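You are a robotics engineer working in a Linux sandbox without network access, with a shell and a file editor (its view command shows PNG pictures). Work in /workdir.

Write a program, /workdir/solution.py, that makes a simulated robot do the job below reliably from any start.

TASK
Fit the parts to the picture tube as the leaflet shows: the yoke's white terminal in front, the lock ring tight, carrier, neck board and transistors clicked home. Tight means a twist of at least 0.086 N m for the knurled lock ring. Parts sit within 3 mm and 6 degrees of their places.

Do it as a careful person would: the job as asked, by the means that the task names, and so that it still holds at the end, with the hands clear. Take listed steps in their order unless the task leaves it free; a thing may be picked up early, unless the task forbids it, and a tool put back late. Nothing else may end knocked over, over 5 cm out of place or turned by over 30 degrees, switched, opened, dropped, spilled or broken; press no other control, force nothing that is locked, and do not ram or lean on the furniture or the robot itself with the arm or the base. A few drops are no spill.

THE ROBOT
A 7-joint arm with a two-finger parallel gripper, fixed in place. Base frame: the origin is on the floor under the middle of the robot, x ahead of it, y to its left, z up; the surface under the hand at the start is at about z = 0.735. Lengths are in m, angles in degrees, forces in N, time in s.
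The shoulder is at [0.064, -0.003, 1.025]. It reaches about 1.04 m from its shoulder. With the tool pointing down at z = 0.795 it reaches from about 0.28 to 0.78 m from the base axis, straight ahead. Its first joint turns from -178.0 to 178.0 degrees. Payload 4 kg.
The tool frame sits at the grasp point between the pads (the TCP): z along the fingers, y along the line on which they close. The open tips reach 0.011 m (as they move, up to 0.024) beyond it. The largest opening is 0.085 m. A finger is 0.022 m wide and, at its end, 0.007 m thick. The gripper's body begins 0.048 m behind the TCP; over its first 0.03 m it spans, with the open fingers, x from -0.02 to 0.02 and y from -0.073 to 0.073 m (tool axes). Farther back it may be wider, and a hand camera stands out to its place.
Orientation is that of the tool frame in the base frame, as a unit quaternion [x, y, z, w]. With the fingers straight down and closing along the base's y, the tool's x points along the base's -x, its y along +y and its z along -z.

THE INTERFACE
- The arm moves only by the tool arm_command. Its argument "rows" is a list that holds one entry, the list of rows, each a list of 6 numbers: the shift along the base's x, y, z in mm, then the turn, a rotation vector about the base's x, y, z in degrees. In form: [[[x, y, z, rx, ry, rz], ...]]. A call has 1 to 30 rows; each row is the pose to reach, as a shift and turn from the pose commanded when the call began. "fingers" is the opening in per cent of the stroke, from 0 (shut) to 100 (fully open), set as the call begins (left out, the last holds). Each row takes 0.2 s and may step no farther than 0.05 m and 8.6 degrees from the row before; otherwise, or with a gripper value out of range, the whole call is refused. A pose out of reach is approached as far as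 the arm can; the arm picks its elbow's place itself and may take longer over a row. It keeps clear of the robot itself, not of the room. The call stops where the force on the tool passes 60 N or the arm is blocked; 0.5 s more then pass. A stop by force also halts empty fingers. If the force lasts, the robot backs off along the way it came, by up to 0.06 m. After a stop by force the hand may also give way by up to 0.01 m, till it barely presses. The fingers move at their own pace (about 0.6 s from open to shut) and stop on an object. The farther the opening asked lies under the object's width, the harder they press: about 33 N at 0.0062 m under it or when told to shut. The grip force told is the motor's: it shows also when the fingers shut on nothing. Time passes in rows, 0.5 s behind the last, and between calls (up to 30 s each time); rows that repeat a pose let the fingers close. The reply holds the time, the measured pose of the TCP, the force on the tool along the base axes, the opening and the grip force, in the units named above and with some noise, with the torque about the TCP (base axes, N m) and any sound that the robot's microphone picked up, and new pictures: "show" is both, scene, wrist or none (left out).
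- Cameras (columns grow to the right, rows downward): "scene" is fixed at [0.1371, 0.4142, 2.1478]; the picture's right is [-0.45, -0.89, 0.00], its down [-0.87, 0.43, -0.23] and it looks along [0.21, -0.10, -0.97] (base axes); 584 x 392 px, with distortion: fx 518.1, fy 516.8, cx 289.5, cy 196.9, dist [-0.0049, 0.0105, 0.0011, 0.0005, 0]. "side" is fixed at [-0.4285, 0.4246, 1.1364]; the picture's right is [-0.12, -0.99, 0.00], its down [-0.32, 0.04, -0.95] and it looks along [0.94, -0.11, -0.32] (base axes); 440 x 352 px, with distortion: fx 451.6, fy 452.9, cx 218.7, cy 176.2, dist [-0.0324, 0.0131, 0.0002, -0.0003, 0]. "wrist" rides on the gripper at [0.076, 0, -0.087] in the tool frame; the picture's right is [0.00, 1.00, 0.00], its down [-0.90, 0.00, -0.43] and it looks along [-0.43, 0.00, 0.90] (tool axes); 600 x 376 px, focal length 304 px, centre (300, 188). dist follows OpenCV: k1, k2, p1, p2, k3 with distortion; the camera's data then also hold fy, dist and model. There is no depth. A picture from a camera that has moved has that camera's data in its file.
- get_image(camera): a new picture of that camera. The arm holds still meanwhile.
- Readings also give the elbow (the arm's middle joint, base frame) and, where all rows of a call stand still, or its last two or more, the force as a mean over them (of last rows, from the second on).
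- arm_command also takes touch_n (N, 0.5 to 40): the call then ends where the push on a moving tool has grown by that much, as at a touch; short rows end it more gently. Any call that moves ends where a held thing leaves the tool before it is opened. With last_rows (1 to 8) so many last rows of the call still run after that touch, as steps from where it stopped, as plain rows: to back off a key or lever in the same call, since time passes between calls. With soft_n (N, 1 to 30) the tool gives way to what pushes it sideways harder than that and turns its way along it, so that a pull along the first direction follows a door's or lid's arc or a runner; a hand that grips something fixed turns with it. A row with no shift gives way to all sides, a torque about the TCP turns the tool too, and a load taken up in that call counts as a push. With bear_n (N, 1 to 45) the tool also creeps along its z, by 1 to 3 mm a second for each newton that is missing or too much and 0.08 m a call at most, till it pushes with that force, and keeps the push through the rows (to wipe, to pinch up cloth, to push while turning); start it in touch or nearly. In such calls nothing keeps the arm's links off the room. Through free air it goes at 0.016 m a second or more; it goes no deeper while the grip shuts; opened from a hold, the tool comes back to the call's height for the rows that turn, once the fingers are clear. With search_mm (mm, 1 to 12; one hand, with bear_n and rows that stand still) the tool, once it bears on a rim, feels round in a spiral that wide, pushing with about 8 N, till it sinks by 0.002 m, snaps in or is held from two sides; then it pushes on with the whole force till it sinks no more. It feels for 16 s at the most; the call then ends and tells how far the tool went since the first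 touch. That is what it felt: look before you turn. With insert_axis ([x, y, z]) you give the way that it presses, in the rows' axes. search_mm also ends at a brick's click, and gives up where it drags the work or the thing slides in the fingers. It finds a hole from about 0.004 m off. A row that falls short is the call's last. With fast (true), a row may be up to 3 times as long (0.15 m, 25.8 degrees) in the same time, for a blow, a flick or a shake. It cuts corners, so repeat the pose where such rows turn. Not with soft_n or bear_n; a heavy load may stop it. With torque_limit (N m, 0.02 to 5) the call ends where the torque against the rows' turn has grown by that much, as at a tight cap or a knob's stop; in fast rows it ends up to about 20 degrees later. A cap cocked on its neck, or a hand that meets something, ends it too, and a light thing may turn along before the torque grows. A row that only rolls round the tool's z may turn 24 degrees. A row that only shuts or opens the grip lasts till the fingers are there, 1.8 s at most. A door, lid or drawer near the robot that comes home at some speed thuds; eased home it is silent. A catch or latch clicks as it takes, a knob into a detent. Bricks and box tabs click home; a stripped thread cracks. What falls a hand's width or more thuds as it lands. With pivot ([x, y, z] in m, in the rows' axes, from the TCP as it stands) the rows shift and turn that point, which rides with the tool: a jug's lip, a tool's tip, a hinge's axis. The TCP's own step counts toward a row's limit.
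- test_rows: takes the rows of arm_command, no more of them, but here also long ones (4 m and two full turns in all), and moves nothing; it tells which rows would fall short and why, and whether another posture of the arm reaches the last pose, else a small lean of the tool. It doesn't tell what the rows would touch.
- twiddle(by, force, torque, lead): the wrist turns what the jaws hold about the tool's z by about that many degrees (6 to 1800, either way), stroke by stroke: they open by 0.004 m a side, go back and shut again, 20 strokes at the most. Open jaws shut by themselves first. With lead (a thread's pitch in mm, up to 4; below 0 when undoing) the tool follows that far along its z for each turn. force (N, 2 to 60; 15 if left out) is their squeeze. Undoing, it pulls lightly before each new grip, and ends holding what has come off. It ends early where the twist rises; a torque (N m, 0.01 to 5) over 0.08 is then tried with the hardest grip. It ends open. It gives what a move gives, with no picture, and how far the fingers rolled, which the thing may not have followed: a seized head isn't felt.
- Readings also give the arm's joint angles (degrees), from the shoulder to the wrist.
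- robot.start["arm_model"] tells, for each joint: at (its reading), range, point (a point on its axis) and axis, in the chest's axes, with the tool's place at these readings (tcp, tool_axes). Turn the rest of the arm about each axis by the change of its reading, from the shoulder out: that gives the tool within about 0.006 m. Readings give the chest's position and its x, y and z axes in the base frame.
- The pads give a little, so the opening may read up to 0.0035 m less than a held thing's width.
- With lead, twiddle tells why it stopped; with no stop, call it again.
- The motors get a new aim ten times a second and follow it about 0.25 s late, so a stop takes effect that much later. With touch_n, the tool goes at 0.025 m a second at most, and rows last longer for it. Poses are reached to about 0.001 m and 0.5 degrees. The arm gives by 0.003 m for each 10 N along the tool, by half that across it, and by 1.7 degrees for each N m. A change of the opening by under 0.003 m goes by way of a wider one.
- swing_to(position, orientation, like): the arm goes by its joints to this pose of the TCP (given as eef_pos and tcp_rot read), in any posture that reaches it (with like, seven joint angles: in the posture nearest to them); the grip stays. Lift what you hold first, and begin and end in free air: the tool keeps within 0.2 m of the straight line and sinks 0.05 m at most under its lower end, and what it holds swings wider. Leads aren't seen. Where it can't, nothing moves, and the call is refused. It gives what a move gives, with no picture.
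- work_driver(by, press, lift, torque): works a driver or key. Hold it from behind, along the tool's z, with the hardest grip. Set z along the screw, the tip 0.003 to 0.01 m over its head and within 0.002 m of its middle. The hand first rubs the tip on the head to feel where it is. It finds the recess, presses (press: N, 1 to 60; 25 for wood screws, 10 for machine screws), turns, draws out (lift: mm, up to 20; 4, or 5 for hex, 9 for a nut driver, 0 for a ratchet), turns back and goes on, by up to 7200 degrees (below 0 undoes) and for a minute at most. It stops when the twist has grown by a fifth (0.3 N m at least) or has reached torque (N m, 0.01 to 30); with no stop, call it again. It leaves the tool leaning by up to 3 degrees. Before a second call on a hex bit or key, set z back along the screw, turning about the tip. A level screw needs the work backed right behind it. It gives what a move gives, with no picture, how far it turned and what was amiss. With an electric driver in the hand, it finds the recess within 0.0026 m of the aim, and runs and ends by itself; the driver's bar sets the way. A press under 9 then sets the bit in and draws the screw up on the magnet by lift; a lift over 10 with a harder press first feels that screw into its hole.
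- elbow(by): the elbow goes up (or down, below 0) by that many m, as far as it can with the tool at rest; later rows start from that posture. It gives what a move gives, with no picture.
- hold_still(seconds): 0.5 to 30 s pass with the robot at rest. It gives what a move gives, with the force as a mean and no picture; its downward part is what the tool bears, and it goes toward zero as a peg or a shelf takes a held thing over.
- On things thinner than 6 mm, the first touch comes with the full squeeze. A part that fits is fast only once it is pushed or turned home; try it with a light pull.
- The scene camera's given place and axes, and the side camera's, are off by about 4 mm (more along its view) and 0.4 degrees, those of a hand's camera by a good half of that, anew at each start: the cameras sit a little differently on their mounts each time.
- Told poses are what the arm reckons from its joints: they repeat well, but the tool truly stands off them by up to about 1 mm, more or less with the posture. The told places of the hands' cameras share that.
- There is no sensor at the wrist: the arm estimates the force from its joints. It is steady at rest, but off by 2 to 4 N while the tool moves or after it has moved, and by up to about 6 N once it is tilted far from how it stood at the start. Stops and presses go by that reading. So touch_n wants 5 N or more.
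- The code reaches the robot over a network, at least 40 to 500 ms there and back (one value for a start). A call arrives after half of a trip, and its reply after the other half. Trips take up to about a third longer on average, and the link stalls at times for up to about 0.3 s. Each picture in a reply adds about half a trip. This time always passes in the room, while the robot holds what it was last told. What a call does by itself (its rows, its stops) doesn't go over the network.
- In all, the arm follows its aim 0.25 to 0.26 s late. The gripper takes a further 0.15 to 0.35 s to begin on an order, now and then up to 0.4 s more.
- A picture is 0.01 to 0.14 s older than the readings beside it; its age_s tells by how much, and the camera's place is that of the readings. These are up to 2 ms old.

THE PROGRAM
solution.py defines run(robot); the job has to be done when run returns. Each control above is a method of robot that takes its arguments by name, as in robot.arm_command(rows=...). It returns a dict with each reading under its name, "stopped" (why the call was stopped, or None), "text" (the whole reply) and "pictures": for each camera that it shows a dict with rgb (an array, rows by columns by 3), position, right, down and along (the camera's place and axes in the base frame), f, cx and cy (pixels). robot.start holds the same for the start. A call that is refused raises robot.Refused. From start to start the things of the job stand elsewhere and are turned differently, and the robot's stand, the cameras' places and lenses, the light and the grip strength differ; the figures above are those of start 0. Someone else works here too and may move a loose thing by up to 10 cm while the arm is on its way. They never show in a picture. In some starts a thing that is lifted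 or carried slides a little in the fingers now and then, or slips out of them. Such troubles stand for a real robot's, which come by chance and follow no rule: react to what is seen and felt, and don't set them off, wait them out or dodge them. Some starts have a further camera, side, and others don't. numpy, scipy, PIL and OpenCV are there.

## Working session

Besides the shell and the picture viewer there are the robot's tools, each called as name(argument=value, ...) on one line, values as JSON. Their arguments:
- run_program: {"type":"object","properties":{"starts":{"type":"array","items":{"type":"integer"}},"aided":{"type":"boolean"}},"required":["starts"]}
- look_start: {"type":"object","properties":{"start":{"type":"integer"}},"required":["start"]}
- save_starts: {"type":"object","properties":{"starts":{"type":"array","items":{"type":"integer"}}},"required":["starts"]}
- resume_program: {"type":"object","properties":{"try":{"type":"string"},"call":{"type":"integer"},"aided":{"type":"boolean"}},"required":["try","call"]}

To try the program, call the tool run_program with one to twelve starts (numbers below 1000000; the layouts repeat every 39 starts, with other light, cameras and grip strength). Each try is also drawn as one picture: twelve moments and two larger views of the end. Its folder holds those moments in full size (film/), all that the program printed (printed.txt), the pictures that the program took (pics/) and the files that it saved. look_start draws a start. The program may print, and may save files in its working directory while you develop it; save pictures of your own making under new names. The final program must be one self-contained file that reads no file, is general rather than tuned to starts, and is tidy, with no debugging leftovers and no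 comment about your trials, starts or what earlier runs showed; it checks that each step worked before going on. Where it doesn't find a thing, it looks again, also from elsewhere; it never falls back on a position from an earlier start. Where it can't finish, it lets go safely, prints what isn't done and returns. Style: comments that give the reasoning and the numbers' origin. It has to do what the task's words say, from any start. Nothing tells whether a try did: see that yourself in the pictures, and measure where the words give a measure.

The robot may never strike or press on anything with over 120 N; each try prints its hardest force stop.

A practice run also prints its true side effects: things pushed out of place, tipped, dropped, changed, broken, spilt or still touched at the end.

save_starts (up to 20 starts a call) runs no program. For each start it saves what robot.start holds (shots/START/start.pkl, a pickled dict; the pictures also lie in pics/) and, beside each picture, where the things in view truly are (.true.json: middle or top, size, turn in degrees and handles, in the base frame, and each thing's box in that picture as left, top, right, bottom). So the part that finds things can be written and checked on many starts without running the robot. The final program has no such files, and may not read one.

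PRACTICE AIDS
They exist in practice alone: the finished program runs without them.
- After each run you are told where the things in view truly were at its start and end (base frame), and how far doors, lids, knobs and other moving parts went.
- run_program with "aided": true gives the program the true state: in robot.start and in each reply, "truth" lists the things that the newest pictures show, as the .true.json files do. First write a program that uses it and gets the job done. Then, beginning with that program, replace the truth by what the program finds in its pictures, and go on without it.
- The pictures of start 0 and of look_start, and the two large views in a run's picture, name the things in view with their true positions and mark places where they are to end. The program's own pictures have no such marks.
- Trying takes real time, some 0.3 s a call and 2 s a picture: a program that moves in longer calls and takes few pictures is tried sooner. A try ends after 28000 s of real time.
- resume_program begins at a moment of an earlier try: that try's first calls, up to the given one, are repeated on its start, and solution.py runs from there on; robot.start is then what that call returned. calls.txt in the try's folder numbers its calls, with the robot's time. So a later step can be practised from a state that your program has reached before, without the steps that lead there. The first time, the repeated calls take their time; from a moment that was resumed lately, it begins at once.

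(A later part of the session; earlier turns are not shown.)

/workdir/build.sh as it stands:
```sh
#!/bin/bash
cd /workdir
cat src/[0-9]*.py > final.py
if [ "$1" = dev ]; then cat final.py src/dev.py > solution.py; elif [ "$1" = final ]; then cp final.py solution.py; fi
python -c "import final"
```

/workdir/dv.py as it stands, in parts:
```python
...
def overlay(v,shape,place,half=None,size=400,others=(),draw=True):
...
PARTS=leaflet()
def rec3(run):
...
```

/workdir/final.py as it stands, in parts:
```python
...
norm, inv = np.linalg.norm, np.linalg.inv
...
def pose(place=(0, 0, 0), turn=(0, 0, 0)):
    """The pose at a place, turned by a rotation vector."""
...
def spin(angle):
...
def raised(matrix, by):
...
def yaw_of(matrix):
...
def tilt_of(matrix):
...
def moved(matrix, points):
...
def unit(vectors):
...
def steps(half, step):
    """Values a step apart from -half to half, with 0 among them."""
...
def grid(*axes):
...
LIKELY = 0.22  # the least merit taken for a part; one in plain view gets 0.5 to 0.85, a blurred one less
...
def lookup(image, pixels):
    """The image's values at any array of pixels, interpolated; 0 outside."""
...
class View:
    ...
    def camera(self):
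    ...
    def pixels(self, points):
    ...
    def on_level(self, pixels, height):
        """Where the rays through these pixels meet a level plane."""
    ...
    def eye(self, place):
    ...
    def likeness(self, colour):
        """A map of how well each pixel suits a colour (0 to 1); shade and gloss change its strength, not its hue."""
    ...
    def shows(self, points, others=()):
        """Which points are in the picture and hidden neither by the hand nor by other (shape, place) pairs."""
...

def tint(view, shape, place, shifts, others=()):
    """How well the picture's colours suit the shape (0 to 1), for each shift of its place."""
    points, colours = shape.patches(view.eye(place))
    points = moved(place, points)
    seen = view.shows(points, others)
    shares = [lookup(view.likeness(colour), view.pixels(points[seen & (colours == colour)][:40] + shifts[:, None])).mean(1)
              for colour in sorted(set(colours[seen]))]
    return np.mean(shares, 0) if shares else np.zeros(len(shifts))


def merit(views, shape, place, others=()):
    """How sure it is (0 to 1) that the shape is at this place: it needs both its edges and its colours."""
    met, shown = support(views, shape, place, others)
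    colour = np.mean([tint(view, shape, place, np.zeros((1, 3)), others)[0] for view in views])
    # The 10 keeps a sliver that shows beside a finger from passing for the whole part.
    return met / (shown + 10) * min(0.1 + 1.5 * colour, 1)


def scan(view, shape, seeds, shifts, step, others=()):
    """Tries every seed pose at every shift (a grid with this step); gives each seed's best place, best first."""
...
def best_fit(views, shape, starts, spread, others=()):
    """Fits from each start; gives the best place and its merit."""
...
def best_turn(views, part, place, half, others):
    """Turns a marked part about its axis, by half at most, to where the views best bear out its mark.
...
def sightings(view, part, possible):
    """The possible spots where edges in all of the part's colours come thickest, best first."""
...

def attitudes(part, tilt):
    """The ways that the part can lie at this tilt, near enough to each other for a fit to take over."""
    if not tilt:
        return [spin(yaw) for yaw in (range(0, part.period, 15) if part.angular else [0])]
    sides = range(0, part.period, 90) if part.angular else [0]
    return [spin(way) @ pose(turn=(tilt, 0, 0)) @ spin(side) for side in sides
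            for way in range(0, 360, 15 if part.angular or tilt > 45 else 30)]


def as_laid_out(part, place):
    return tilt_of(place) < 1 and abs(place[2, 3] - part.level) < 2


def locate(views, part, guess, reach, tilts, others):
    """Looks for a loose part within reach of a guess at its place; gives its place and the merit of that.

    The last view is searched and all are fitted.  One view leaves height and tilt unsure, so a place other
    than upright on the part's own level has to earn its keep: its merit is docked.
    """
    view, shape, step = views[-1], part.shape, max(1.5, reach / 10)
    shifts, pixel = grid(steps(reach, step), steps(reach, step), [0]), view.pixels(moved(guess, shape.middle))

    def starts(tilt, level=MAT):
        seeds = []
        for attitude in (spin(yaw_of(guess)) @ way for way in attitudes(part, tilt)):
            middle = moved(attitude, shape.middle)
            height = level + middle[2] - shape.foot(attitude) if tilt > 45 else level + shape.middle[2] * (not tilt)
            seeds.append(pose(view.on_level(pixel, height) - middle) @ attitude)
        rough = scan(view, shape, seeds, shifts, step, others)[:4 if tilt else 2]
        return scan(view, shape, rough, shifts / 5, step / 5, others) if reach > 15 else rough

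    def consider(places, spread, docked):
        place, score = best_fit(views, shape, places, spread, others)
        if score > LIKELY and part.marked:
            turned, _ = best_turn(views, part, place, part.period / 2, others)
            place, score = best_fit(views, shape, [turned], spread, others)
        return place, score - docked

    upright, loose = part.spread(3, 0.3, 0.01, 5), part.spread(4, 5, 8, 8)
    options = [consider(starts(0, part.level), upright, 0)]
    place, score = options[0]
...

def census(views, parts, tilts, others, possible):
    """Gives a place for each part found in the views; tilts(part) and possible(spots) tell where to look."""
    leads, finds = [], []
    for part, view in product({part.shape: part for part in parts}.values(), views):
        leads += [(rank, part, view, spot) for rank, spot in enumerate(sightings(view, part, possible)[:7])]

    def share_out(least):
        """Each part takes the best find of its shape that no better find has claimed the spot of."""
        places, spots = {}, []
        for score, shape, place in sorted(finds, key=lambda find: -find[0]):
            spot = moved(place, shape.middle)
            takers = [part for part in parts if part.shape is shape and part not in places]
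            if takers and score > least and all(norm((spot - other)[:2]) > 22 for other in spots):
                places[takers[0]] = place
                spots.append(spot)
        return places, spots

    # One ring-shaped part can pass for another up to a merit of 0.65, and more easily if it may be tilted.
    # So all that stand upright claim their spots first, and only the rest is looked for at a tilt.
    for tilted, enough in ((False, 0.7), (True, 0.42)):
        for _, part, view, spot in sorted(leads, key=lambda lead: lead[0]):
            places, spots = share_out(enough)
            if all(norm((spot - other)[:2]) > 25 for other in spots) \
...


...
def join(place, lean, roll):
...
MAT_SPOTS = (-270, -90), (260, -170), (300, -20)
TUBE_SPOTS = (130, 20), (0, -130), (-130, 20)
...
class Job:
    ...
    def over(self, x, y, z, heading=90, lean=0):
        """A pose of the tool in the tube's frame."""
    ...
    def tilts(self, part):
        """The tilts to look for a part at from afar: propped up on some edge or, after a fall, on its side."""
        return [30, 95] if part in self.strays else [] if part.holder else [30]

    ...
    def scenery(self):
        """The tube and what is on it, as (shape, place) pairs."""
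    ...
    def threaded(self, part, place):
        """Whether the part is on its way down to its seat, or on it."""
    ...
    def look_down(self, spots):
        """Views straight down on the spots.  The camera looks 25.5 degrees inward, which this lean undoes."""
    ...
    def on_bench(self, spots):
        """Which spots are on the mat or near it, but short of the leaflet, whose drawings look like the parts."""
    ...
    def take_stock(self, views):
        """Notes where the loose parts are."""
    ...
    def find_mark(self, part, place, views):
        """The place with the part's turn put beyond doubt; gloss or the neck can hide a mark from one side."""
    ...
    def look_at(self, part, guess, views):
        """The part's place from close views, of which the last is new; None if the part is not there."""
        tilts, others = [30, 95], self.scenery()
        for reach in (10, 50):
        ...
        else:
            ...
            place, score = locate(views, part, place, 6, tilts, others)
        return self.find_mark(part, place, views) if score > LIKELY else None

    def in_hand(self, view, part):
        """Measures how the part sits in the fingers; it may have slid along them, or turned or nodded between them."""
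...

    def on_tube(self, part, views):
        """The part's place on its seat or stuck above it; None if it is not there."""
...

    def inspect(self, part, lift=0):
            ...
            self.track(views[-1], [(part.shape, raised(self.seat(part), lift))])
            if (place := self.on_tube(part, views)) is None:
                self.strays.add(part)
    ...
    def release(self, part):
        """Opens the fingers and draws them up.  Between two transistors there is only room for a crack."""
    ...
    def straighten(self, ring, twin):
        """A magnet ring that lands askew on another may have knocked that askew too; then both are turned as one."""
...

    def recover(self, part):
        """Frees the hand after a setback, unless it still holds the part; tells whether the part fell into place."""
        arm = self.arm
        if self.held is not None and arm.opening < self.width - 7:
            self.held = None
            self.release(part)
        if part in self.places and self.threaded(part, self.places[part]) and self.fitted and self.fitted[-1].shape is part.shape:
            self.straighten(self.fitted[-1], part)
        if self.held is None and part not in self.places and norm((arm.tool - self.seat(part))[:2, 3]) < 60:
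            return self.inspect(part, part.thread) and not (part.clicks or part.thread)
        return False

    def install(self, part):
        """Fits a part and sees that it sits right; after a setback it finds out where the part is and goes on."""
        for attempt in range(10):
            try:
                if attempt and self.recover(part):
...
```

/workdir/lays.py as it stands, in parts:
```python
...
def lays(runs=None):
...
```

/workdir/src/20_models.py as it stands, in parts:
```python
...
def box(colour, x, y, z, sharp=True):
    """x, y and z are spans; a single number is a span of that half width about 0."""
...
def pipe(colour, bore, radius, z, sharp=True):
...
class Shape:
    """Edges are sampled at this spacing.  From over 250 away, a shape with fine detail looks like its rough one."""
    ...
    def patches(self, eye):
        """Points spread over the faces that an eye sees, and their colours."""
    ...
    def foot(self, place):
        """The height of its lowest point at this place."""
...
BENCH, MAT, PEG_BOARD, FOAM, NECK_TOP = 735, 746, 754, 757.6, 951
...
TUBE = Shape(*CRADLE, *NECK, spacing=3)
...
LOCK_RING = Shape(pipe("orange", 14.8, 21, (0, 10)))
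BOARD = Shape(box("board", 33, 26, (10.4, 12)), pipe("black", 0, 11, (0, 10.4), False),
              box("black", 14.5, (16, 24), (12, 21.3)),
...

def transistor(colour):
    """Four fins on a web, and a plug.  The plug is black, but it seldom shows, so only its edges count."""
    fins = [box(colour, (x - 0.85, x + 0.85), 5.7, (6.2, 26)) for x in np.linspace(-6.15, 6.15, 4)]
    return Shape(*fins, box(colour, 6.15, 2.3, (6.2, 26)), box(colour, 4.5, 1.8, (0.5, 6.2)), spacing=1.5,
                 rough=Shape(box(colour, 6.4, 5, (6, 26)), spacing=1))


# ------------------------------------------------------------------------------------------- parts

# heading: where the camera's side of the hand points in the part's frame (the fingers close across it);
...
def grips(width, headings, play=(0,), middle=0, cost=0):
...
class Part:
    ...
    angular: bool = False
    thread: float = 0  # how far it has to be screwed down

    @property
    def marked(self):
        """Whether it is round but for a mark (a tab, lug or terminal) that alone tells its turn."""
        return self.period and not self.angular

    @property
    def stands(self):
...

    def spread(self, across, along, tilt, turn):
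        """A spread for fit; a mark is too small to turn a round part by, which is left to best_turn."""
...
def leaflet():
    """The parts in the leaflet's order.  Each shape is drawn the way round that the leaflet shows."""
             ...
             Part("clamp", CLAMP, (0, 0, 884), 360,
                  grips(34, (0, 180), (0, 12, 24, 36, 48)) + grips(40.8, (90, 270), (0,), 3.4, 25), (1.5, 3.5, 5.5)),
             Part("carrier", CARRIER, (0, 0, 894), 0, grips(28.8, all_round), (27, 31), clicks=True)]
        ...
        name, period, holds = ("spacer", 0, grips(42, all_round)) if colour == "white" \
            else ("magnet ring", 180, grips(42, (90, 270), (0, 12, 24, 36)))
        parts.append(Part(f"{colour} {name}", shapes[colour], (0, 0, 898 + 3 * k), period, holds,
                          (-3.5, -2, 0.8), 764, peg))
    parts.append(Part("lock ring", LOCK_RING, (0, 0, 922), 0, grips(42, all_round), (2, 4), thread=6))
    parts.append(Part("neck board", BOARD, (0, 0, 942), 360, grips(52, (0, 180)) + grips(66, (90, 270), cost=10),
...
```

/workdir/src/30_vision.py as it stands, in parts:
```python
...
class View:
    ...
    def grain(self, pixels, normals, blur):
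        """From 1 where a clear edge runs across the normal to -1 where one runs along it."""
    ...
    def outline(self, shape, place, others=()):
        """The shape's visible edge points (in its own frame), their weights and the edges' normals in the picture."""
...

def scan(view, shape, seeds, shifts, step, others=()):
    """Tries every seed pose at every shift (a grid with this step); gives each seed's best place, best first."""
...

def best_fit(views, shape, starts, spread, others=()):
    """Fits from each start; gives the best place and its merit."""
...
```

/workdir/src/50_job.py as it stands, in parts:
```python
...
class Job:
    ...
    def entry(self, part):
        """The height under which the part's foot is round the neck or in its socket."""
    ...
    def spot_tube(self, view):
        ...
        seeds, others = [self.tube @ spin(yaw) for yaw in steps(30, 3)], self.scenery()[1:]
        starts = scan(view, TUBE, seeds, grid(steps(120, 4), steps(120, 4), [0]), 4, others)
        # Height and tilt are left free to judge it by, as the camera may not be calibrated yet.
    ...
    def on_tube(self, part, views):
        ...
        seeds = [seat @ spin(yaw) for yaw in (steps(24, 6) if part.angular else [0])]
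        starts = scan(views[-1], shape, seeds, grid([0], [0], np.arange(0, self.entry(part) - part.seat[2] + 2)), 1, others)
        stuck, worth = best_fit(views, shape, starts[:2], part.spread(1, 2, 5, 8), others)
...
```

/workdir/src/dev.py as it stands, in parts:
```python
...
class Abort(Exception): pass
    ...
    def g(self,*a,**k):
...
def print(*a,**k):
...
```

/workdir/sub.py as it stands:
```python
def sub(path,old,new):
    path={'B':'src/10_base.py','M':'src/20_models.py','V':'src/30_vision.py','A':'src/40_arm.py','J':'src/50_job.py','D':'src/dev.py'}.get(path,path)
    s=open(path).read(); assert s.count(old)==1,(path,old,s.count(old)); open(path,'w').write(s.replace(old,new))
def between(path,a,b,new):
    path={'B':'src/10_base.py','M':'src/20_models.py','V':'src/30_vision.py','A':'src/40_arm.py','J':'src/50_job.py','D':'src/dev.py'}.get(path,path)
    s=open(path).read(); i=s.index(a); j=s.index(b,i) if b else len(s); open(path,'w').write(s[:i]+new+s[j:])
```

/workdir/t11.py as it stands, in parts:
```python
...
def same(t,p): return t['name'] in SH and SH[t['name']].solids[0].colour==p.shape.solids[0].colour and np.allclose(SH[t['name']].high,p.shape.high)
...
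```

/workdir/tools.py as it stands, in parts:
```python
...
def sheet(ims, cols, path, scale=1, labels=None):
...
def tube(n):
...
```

View /workdir/tmp/o.png

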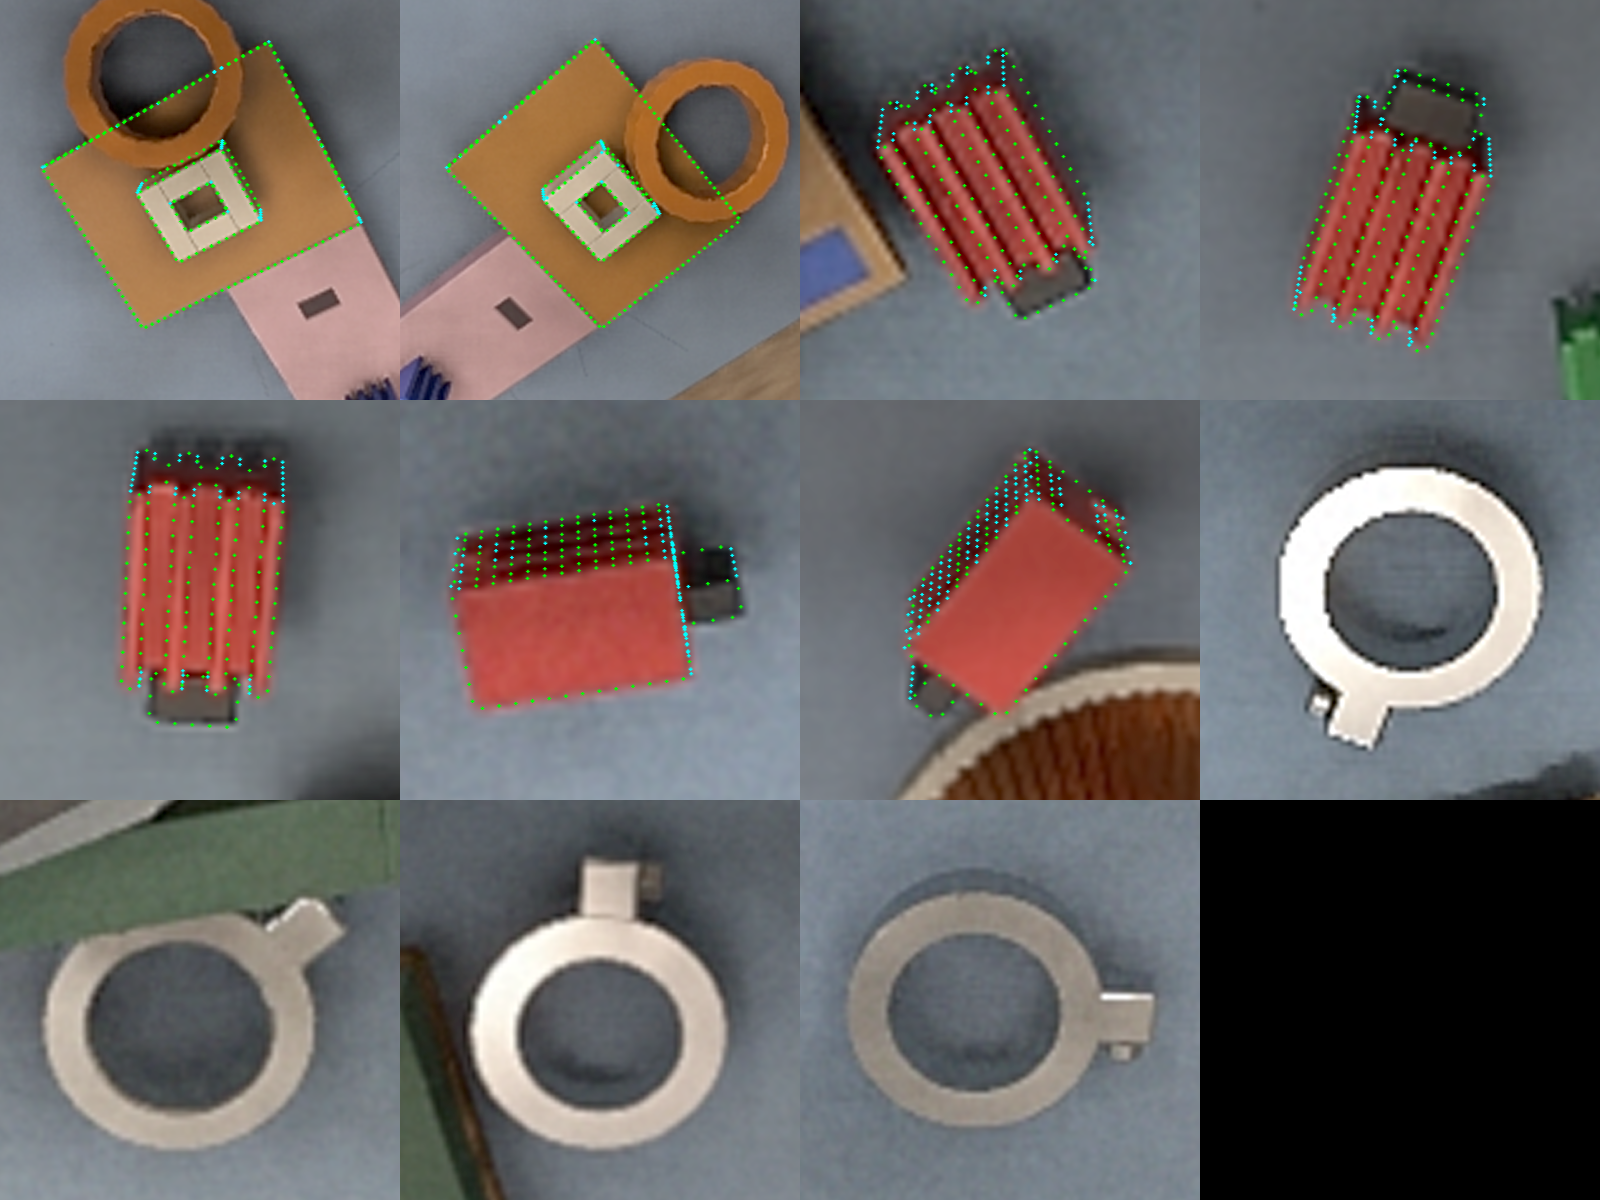

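```bash
cd /workdir; cat > tmp/e.py <<'E'
from sub import *
sub('M','pipe("black", 0, 11, (0, 10.4), False),','box("cream", 11.8, 10.3, (0, 10.4)),')
between('M','def transistor(colour):','# ------------------------------------------------------------------------------------------- parts','''def transistor(colour):
    """Four fins on a web, and a plug."""
    fins = [box(colour, (x - 0.85, x + 0.85), 5.8, (6.2, 26)) for x in np.linspace(-6.15, 6.15, 4)]
    plug = box("black", 4.5, 1.7, (0.5, 6.2))
    return Shape(*fins, box(colour, 6.15, 2.3, (6.2, 26)), plug, spacing=1.5,
                 rough=Shape(box(colour, 6.4, 5, (6, 26)), spacing=1))


''')
between('V','def tint(','def merit(','''def tint(view, shape, place, shifts, others=()):
    """How well the picture's colours suit the shape (0 to 1), for each shift of its place.

    Each colour counts the same, unless only a sliver of it shows.
    """
    points, colours = shape.patches(view.eye(place))
    points = moved(place, points)
    seen = view.shows(points, others)
    names, counts = np.unique(colours[seen], return_counts=True)
    shares = [lookup(view.likeness(name), view.pixels(points[seen & (colours == name)][:40] + shifts[:, None])).mean(1)
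              for name in names]
    return np.average(shares, 0, np.minimum(counts, 10)) if shares else np.zeros(len(shifts))


''')
between('V','def attitudes(','def census(','''def attitudes(part, tilt):
    """The ways that the part can lie at this tilt, near enough to each other for a search to take over."""
    if tilt in (0, 180):
        return [spin(yaw) @ pose(turn=(tilt, 0, 0)) for yaw in (range(0, part.period, 15) if part.angular else [0])]
    sides = range(0, part.period, 90) if part.angular else [0]
    return [spin(way) @ pose(turn=(tilt, 0, 0)) @ spin(side) for side in sides
            for way in range(0, 360, 15 if part.angular or tilt > 45 else 30)]


def home_in(view, shape, places, others):
    """Rocks the places about each axis and slides them along the line of sight, by ever less, keeping the best."""
    for angle in (12, 8, 5):
        seeds = []
        for place in places:
            middle = moved(place, shape.middle)
            changes = [pose(unit(middle - view.camera[:3, 3]) * depth) for depth in (-angle / 2, 0, angle / 2)]
            changes += [pose(turn=angle * axis) for axis in (*np.eye(3), *-np.eye(3))]
            seeds += [pose(middle) @ change @ pose(-middle) @ place for change in changes]
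        step = angle / 8
        places = scan(view, shape, seeds, grid(steps(3, 1), steps(3, 1), [0]) * step, step, others)[:3]
    return places


def as_laid_out(part, place):
    return tilt_of(place) < 1 and abs(place[2, 3] - part.level) < 2


def locate(views, part, guess, reach, tilts, others):
    """Looks for a loose part within reach of a guess at its place; gives its place and the merit of that.

    The last view is searched and all are fitted.  One view leaves height and tilt unsure, so a place other
    than upright on the part's own level has to earn its keep: its merit is docked.
    """
    view, shape, step = views[-1], part.shape, max(1.5, reach / 10)
    shifts, pixel = grid(steps(reach, step), steps(reach, step), [0]), view.pixels(moved(guess, shape.middle))
    grounds = [BENCH, MAT] + [PEG_BOARD] * bool(part.holder)

    def starts(tilt, levels):
        seeds = []
        for way, level in product(attitudes(part, tilt), levels):
            attitude = spin(yaw_of(guess)) @ way
            middle = moved(attitude, shape.middle)
            seeds.append(pose(view.on_level(pixel, level + middle[2] - shape.foot(attitude)) - middle) @ attitude)
        rough = scan(view, shape, seeds, shifts, step, others)[:4 if tilt else 2]
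        return scan(view, shape, rough, shifts / 5, step / 5, others) if reach > 15 else rough

    def consider(places, spread, docked):
        place, score = best_fit(views, shape, places, spread, others)
        if score > LIKELY and part.marked:
            turned, _ = best_turn(views, part, place, part.period / 2, others)
            place, score = best_fit(views, shape, [turned], spread, others)
        return place, score - docked

    upright, loose = part.spread(3, 0.3, 0.01, 5), part.spread(4, 5, 8, 8)
    options = [consider(starts(0, [part.level]), upright, 0)]
    place, score = options[0]
    if score > 0.6 or not tilts:
        return place, score
    options += [consider(starts(0, [level]), upright, 0.04 / len(views)) for level in grounds if part.stands and level != part.level]
    for places in [[guess] + [place] * (place is not None), *(starts(tilt, grounds) for tilt in tilts)]:
        options.append(consider(places[:1] + home_in(view, shape, places, others), loose, 0.1 / len(views)))
    place, score = max(options, key=lambda option: option[1])
    if score > LIKELY and tilt_of(place) > 45:  # what has fallen over touches the ground, which is known better
        lift = min((level - shape.foot(place) for level in (*grounds, FOAM)), key=abs)
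        place = raised(place, lift * (abs(lift) < 2.5))
    return place, score


''')
sub('M','''    def spread(self''','''    @property
    def tilts(self):
        """How it can lie after a fall: propped up, on its side, or on its head unless that looks the same."""
        return [28, 97] + [180] * (self.shape.size < 2.5 * self.shape.high[2] or self.angular)

    def spread(self''')
sub('M','(0.5, 6.2))','(0, 6.2))')
E
python tmp/e.py; ./build.sh; time python evloc.py
```

```text
multiprocessing.pool.RemoteTraceback: 
"""
Traceback (most recent call last):
  File "/workdir/evloc.py", line 8, in one
    sc=l['views'][0].scenery; tilts=getattr(part,'tilts',[30,95]); out=[]
                                    ~~~~~~~^^^^^^^^^^^^^^^^^^^^^^
  File "/workdir/final.py", line 293, in tilts
    return [28, 97] + [180] * (self.shape.size < 2.5 * self.shape.high[2] or self.angular)
                      ~~~~~~^~~~~~~~~~~~~~~~~~~~~~~~~~~~~~~~~~~~~~~~~~~~~~~~~~~~~~~~~~~~~~
TypeError: can't multiply sequence by non-int of type 'numpy.bool'
"""

The above exception was the direct cause of the following exception:

Traceback (most recent call last):
  File "/workdir/evloc.py", line 18, in <module>
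    R=Pool(2).map(one,ks,1); bad=[]
TypeError: can't multiply sequence by non-int of type 'numpy.bool'

real	1m19.159s
user	2m32.313s
sys	0m1.688s
```

```bash
cd /workdir; cat > tmp/e.py <<'E'
from sub import *
sub('M','''        return [28, 97] + [180] * (self.shape.size < 2.5 * self.shape.high[2] or self.angular)''','''        return [28, 97] if self.reversible else [28, 97, 180]''')
sub('M','''its head unless that looks the same."""''','''its head."""''')
sub('M','''    thread: float = 0''','''    reversible: bool = False  # it is the same either way up
    thread: float = 0''')
sub('M','(1.5, 3.5, 5.5)),','(1.5, 3.5, 5.5),\n                  reversible=True),')
sub('M','(-3.5, -2, 0.8), 764, peg))','(-3.5, -2, 0.8), 764, peg, reversible=True))')
sub('M','(2, 4), thread=6))','(2, 4), reversible=True, thread=6))')
E
python tmp/e.py; ./build.sh; time python evloc.py
```

```text
6 BAD 0 red gun transistor t 90 5.7 -2 m0.42 | 4.1 -1 m0.47 5.8s
7 BAD 0 green gun transistor t 15 16.7 9 m0.46 | 17.0 8 m0.29 5.5s
8 BAD 11 yoke clamp t 180 0.5 -180 m0.62 | 0.5 -180 m0.58 2.0s
11 BAD 11 white spacer ring t 90 12.4 -2 m0.42 | 7.6 -2 m0.44 2.4s
18 BAD 11 red gun transistor t 180 3.7 -1 m0.35 | 5.8 -179 m0.39 5.2s
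19 BAD 11 green gun transistor t 116 21.6 -24 m0.31 | 12.0 -100 m0.22 5.6s
28 BAD 13 red gun transistor t 90 10.0 -14 m0.44 | 10.6 -2 m0.39 5.7s
29 BAD 13 green gun transistor t 90 5.6 -0 m0.37 | 4.7 1 m0.29 5.5s
37 BAD 2 red gun transistor t 90 9.3 -57 m0.30 | 5.8 -45 m0.24 5.8s
38 BAD 2 green gun transistor t 90 15.2 -60 m0.07 | 14.5 -90 m0.08 5.5s
70 BAD 8 red gun transistor t 180 4.7 -0 m0.35 | 5.7 -179 m0.41 5.5s
61 of 72 mean merit 0.587 time 3.6
real	2m11.799s
user	4m16.449s
sys	0m2.423s
```

View /workdir/tmp/o.png

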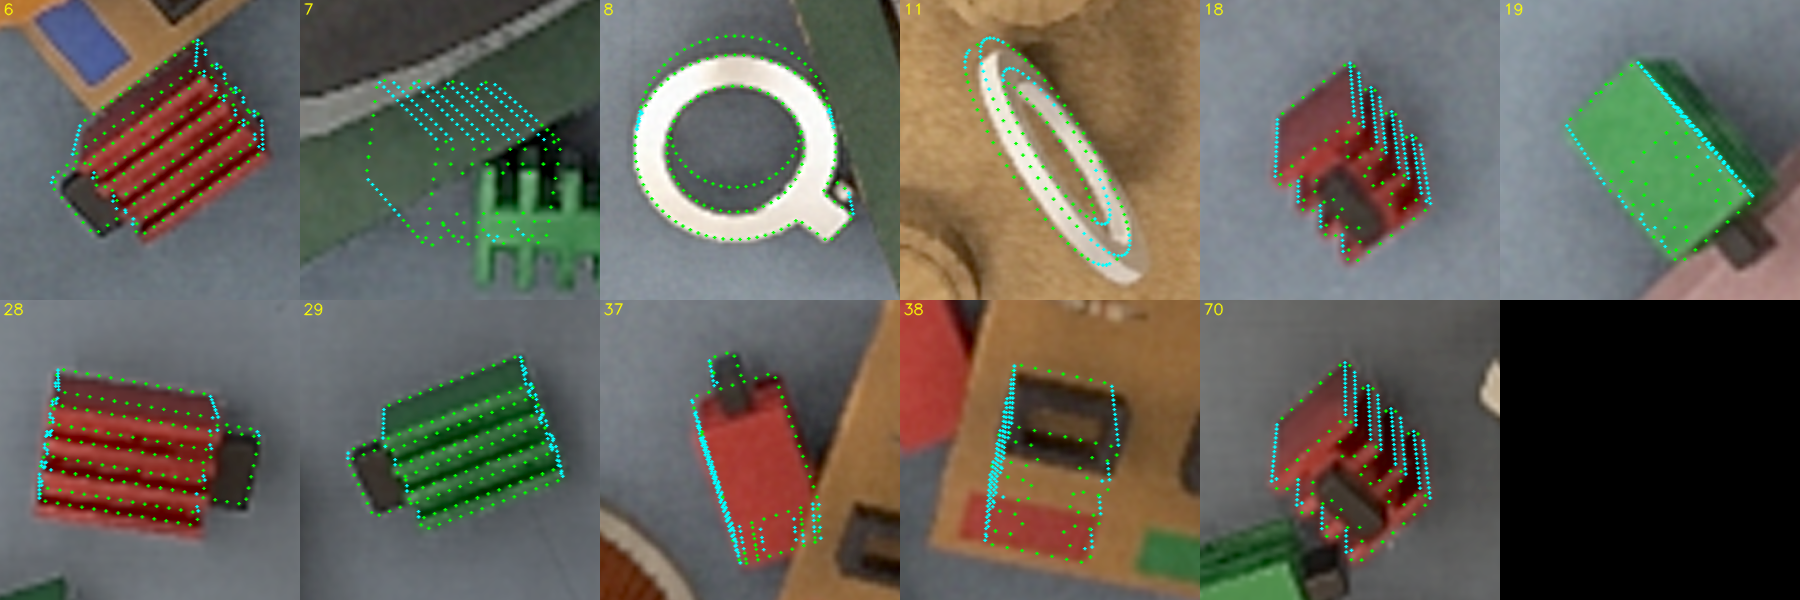

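```bash
cd /workdir; grep -n "scan(" src/*.py | cut -c1-170; cat > tmp/e.py <<'E'
from sub import *
import re
between('V','def scan(','def best_fit(','''def scan(views, shape, seeds, shifts, step, others=()):
    """Tries every seed pose at every shift (a grid with this step); gives each seed's best place, best first."""
    def scores(view, seed):
        points, weights, normals = view.outline(shape, seed, others)
        if len(points) < 12:
            return np.zeros(len(shifts))
        some = slice(None, None, len(points) // 200 + 1)
        blur = round(0.4 * step * view.focal / norm(view.eye(seed) - shape.middle))
        edges = view.grain(view.pixels(moved(seed, points[some]) + shifts[:, None]), normals[some], blur)
        return edges @ weights[some] / (weights[some].sum() + 10) + 0.3 * tint(view, shape, seed, shifts, others)

    totals = [(sum(scores(view, seed) for view in views), seed) for seed in seeds]
    return [pose(shifts[total.argmax()]) @ seed for total, seed in sorted(totals, key=lambda entry: -entry[0].max()) if total.any()]


''')
for k in 'VJ':
    p={'V':'src/30_vision.py','J':'src/50_job.py'}[k]; s=open(p).read()
    s=s.replace('scan(views[-1], ','scan(views[-1:], ').replace('scan(view, TUBE','scan([view], TUBE')
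    if k=='J': s=s.replace('scan(view, ','scan([view], ')
    else: s=s.replace('scan(view, shape','scan(views, shape').replace('home_in(view, ','home_in(views, ').replace('unit(middle - view.camera','unit(middle - views[-1].camera')
    open(p,'w').write(s)
E
python tmp/e.py; ./build.sh; time python evloc.py gun
```

```text
src/30_vision.py:241:def scan(view, shape, seeds, shifts, step, others=()):
src/30_vision.py:269:    seen = [fit([view], TUBE, scan(view, TUBE, [tube], shifts, 1.5)[0], [3, 3, 5, 0.01, 0.01, 1], (), (5, 4, 3, 2)) for view in views]
src/30_vision.py:339:        places = scan(view, shape, seeds, grid(steps(3, 1), steps(3, 1), [0]) * step, step, others)[:3]
src/30_vision.py:363:        rough = scan(view, shape, seeds, shifts, step, others)[:4 if tilt else 2]
src/30_vision.py:364:        return scan(view, shape, rough, shifts / 5, step / 5, others) if reach > 15 else rough
src/50_job.py:141:        starts = scan(view, TUBE, seeds, grid(steps(120, 4), steps(120, 4), [0]), 4, others)
src/50_job.py:244:        starts = [expected, *scan(view, shape, [expected], shifts, 0.5, others)]
src/50_job.py:252:        slid, worth = best_fit([view], shape, scan(view, shape, seeds, shifts, 1, others)[:3], part.spread(2, 2, 5, 8), others)
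src/50_job.py:267:        starts = scan(views[-1], shape, seeds, grid([0], [0], np.arange(0, self.entry(part) - part.seat[2] + 2)), 1, others)
6 ok  0 red gun transistor t 90 5.7 -2 m0.42 | 2.2 -1 m0.49 8.3s
7 BAD 0 green gun transistor t 15 16.7 9 m0.46 | 17.0 8 m0.29 8.4s
18 ok  11 red gun transistor t 180 3.7 -1 m0.35 | 0.3 -1 m0.38 8.6s
19 BAD 11 green gun transistor t 116 21.6 -24 m0.31 | 2.5 -12 m0.32 8.3s
28 ok  13 red gun transistor t 90 10.0 -14 m0.44 | 2.1 -0 m0.48 8.5s
29 ok  13 green gun transistor t 90 5.6 -0 m0.37 | 0.7 1 m0.38 8.5s
37 ok  2 red gun transistor t 90 9.3 -57 m0.30 | 1.4 2 m0.33 7.9s
38 BAD 2 green gun transistor t 90 15.2 -60 m0.07 | 14.5 -90 m0.08 8.4s
46 ok  20 red gun transistor t 90 4.8 -0 m0.40 | 1.0 -2 m0.50 8.1s
55 ok  27 red gun transistor t 90 14.1 -6 m0.51 | 0.5 -1 m0.51 8.1s
56 ok  27 green gun transistor t 90 4.5 -26 m0.48 | 0.9 -0 m0.32 8.1s
63 ok  5 red gun transistor t 90 8.9 13 m0.47 | 0.9 -1 m0.48 8.2s
64 ok  5 green gun transistor t 90 2.7 -10 m0.53 | 1.3 -0 m0.39 7.9s
70 ok  8 red gun transistor t 180 4.7 -0 m0.35 | 0.3 -1 m0.43 8.2s
71 ok  8 green gun transistor t 90 0.7 -1 m0.42 | 0.2 0 m0.46 7.8s
12 of 15 mean merit 0.389 time 8.2
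real	1m6.499s
user	2m3.872s
sys	0m0.611s
```

```bash
cd /workdir; cat > tmp/t44.py <<'E'
from dv import *
from multiprocessing import Pool
import collections
runs=[d[5:] for d in sorted(glob.glob('runs/02[46]_*'))]
def hyp(part,v,n):
    shape,seat=part.shape,v.tube@pose(part.seat); others=[(TUBE,v.tube)]+[(p.shape,v.tube@pose(p.seat)) for p in PARTS[:n]]
    place,score=best_fit([v],shape,[seat],part.spread(0.5,0.5,1,3),others)
    entry=part.seat[2]+6 if part.seat[2]>NECK_TOP else NECK_TOP
    seeds=[seat@spin(y) for y in (steps(24,6) if part.angular else [0])]
    st=scan([v],shape,seeds,grid([0],[0],np.arange(0,entry-part.seat[2]+2)),1,others)
    stuck,worth=best_fit([v],shape,st[:2],part.spread(1,2,5,8),others)
    return score,worth
def one(run):
    V=rec3(run); out=[]
    for n in range(16):
        vs=[v for v in V if v.tag=='inspect' and v.n==n]
        if not vs: continue
        if n!=11: out.append((n,1,*hyp(PARTS[n],vs[0],n)))
        else: out.append((n,1,*hyp(PARTS[n],vs[-1],n)))
        if n<15: out.append((n+1,0,*hyp(PARTS[n+1],vs[-1],n+1)))
    for v in V[1:4]: out.append((0,0,*hyp(PARTS[0],v,0)))
    return out
if __name__=='__main__':
    R=sum(Pool(2).map(one,runs,1),[])
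    for n in range(16):
        pos=np.array([r[2:] for r in R if r[:2]==(n,1)]); neg=np.array([r[2:] for r in R if r[:2]==(n,0)])
        print(PARTS[n].name.ljust(18),'pos',np.sort(pos[:,0])[[0,1,len(pos)//2,-1]],'neg seat',np.sort(neg[:,0])[[len(neg)//2,-2,-1]],'neg stuck',np.sort(neg[:,1])[[len(neg)//2,-2,-1]])
E
time python tmp/t44.py
```

```text
yoke               pos [0.56 0.56 0.7  0.73] neg seat [0.19 0.26 0.27] neg stuck [0.21 0.29 0.29]
clamp              pos [0.31 0.33 0.44 0.6 ] neg seat [0.17 0.19 0.21] neg stuck [0.2  0.23 0.25]
carrier            pos [0.33 0.36 0.49 0.57] neg seat [0.12 0.13 0.14] neg stuck [0.13 0.14 0.15]
black magnet ring  pos [0.46 0.51 0.62 0.66] neg seat [0.17 0.23 0.27] neg stuck [0.18 0.25 0.26]
black magnet ring  pos [0.53 0.54 0.57 0.61] neg seat [0.6  0.61 0.64] neg stuck [0.63 0.65 0.67]
white spacer       pos [0.39 0.4  0.55 0.66] neg seat [0.15 0.21 0.23] neg stuck [0.15 0.24 0.27]
red magnet ring    pos [0.55 0.56 0.6  0.65] neg seat [0.05 0.06 0.06] neg stuck [0.05 0.06 0.06]
red magnet ring    pos [0.51 0.52 0.55 0.64] neg seat [0.58 0.61 0.63] neg stuck [0.61 0.63 0.65]
white spacer       pos [0.38 0.39 0.55 0.62] neg seat [0.06 0.07 0.08] neg stuck [0.06 0.08 0.09]
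blue magnet ring   pos [0.55 0.56 0.61 0.67] neg seat [0.05 0.06 0.06] neg stuck [0.05 0.06 0.06]
blue magnet ring   pos [0.48 0.52 0.57 0.63] neg seat [0.55 0.6  0.64] neg stuck [0.6  0.66 0.67]
lock ring          pos [0.27 0.54 0.7  0.75] neg seat [0.03 0.04 0.05] neg stuck [0.04 0.05 0.05]
neck board         pos [0.46 0.58 0.72 0.77] neg seat [0.02 0.02 0.02] neg stuck [0.02 0.02 0.02]
red transistor     pos [0.44 0.48 0.62 0.67] neg seat [0.05 0.06 0.06] neg stuck [0.06 0.09 0.09]
green transistor   pos [0.44 0.51 0.64 0.7 ] neg seat [0.03 0.03 0.04] neg stuck [0.07 0.08 0.08]
blue transistor    pos [0.44 0.5  0.59 0.66] neg seat [0.04 0.04 0.05] neg stuck [0.06 0.08 0.08]
real	0m31.227s
user	0m57.932s
sys	0m1.941s
```

```bash
cd /workdir; cat > tmp/e.py <<'E'
from sub import *
sub('J','''        """The tilts to look for a part at from afar: propped up on some edge or, after a fall, on its side."""
        return [30, 95] if part in self.strays else [] if part.holder else [30]''','''        """The tilts to look for a part at from afar.  As laid out it is at most propped up on the mat's edge."""
        return part.tilts if part in self.strays else [] if part.holder else part.tilts[:1]''')
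sub('J','tilts, others = [30, 95], self.scenery()','tilts, others = part.tilts, self.scenery()')
sub('J','''    def on_tube(self, part, views):''','''    def on_tube(self, part, views, least):''')
sub('J','''        return self.find_mark(part, place, views) if score > LIKELY else None

    def inspect(self, part, lift=0):''','''        return self.find_mark(part, place, views) if score > least else None

    def inspect(self, part, lift=0, least=LIKELY):''')
sub('J','self.on_tube(part, views))','self.on_tube(part, views, least))')
between('J','    def recover(self, part):','    def install(','''    def recover(self, part):
        """Frees the hand after a setback, unless it still holds the part; tells whether the part fell into place."""
        arm, on_twin = self.arm, self.fitted and self.fitted[-1].shape is part.shape
        if self.held is not None and arm.opening < self.width - 7:
            self.held = None
            self.release(part)
        if on_twin and part in self.places and self.threaded(part, self.places[part]):
            self.straighten(self.fitted[-1], part)
        if self.held is not None or part in self.places or norm((arm.tool - self.seat(part))[:2, 3]) > 60:
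            return False
        # On the tube a ring can't be told from its twin, and what is bare there can score up to 0.3 for other parts.
        if on_twin:
            self.take_stock(self.look_down(MAT_SPOTS + TUBE_SPOTS))
        return part not in self.places and self.inspect(part, part.thread, 0.3) and not (part.clicks or part.thread)

''')
sub('M','''else ("magnet ring", 180, grips(42, (90, 270), (0, 12, 24, 36)))''','''else ("magnet ring", 180, grips(42, (90, 270), (0, 12, 24, 36)) + grips(54, (0, 180), cost=15))''')
E
python tmp/e.py; ./build.sh; cat > evcen.py <<'E'
from lays import *
import sys
from multiprocessing import Pool
L=lays()
def mkjob(l):
    j=Job.__new__(Job); j.parts=leaflet(); j.arm=type('A',(),{})(); j.tube,j.mat,j.leaflet=l['tube'],l['mat'],l['leaflet']
    j.places={}; j.homes={p:l['homes'][p.name+str(k)] for k,p in enumerate(j.parts) if p.name+str(k) in l['homes']}; j.strays=set(); j.shunned=[]; j.fitted=[]
    j.arm.aim=j.over(0,0,1030); return j
def one(run):
    ls=[l for l in L if l['run']==run]; j=mkjob(ls[0]); j.strays=set(j.parts); t=time.process_time()
    j.take_stock(ls[0]['over'][:3]); out=[f'{run} {time.process_time()-t:.0f}s missing {[p.name for p in j.parts if p not in j.places]}']
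    for l in ls:
        c=[(norm(moved(pl,p.shape.middle)-l['c']),tilt_of(pl)) for p,pl in j.places.items() if p.name==l['part'].name]
        d,t=min(c,default=(999,0))
        if d>12 or len(sys.argv)>1: out.append(f"   {l['name']} t{l['tilt']} {l['rel']} d{d:.0f} t{t:.0f}")
    return '\n'.join(out)
if __name__=='__main__':
    print('\n'.join(Pool(2).map(one,sorted({l['run'] for l in L}),1)))
E
time python evcen.py
```

```text
Still running in the background as job /tmp/bash_jobs.1000/3e65f82ff9e3 (pid 9550).
```

```bash
cat /tmp/bash_jobs.1000/3e65f82ff9e3/stdout /tmp/bash_jobs.1000/3e65f82ff9e3/stderr
```

```text
031_start0 220s missing ['red magnet ring']
   black magnet ring t20 [-309.7   39.1  765. ] d118 t0
   red magnet ring t21 [-335.7  -51.1  763. ] d187 t0
   knurled lock ring t165 [157.6   7.7 767. ] d18 t0
   neck board t0 [161.5  23.3 757. ] d174 t161
   green gun transistor t15 [110.2 -31.3 759. ] d495 t95
031_start11 210s missing []
   black magnet ring t1 [-239.7  -54.4  766. ] d84 t0
   white spacer ring t90 [-351.4  -37.5  774. ] d135 t0
   red gun transistor t180 [246.8 -26.2 759. ] d578 t92
031_start13 120s missing []
   black magnet ring t29 [-140.7  -37.5  757. ] d184 t0
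   red gun transistor t90 [289.2 -37.5 752. ] d17 t0
   green gun transistor t90 [294.9 -72.8 752. ] d14 t0
031_start2 177s missing ['green transistor']
   black magnet ring t39 [-140.7   34.6  760. ] d136 t0
   red gun transistor t90 [179.6 -25.5 753. ] d13 t0
   green gun transistor t90 [202.9 -21.9 752. ] d999 t0
031_start20 161s missing ['red magnet ring']
   black magnet ring t12 [-123.    14.1  752. ] d137 t0
   red gun transistor t90 [274.4 -14.1 752. ] d14 t0
031_start27 254s missing []
   black magnet ring t29 [-255.3   37.5  765. ] d95 t0
   blue magnet ring t0 [-420.   99.  747.] d22 t0
   red gun transistor t90 [170.4 -26.2 753. ] d189 t31
   green gun transistor t90 [227.   24.7 753. ] d14 t18
031_start5 239s missing []
   neck board t173 [352.8  10.6 755. ] d315 t166
   red gun transistor t90 [183.8 -12.7 753. ] d284 t88
   green gun transistor t90 [516.9 139.3 742. ] d32 t0
031_start8 72s missing []
   green gun transistor t90 [145. -69. 753.] d456 t0

real	12m57.238s
user	24m13.502s
sys	0m2.690s
```

```bash
cd /workdir; cat > tmp/t45.py <<'E'
from evcen import *
import final
def one(a):
    run,name=a
    ls=[l for l in L if l['run']==run]; j=mkjob(ls[0]); part=[p for p in j.parts if p.name==name][0]; views=ls[0]['over'][:3]
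    poss=lambda spots: j.on_bench(spots) & (np.abs(moved(inv(j.tube), spots)[..., :2]) > (108, 90)).any(-1)
    F=[]
    for v in views:
        for rank,spot in enumerate(sightings(v,part,poss)[:7]):
            for tl in ([],part.tilts):
                pl,s=locate([v],part,pose(spot-part.shape.middle),30,tl,j.scenery())
                if s>LIKELY:
                    d=min(norm(moved(pl,part.shape.middle)-l['c']) for l in ls if l['part'].name==name)
                    F.append((s,rank,d,pl,v,len(tl)))
    F.sort(key=lambda f:-f[0]); G=[]
    for f in F:
        if all(norm((f[3]-g[3])[:2,3])>15 or f[5]!=g[5] for g in G): G.append(f)
    G=G[:8]
    return [overlay(f[4],part.shape,f[3],half=32,size=220) for f in G]+[np.zeros((220,220,3),np.uint8)]*(8-len(G)),[f'm{f[0]:.2f} r{f[1]} d{f[2]:.0f} t{tilt_of(f[3]):.0f} {f[5]}' for f in G]+['']*(8-len(G))
if __name__=='__main__':
    R=Pool(2).map(one,[('031_start13','black magnet ring'),('031_start2','black magnet ring'),('031_start20','black magnet ring'),('031_start5','red transistor'),('031_start27','red transistor'),('031_start8','green transistor')],1)
    sheet(sum([r[0] for r in R],[]),8,'tmp/o.png',labels=sum([r[1] for r in R],[]))
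E
time python tmp/t45.py
```

```text
real	2m58.964s
user	5m19.126s
sys	0m0.597s
```

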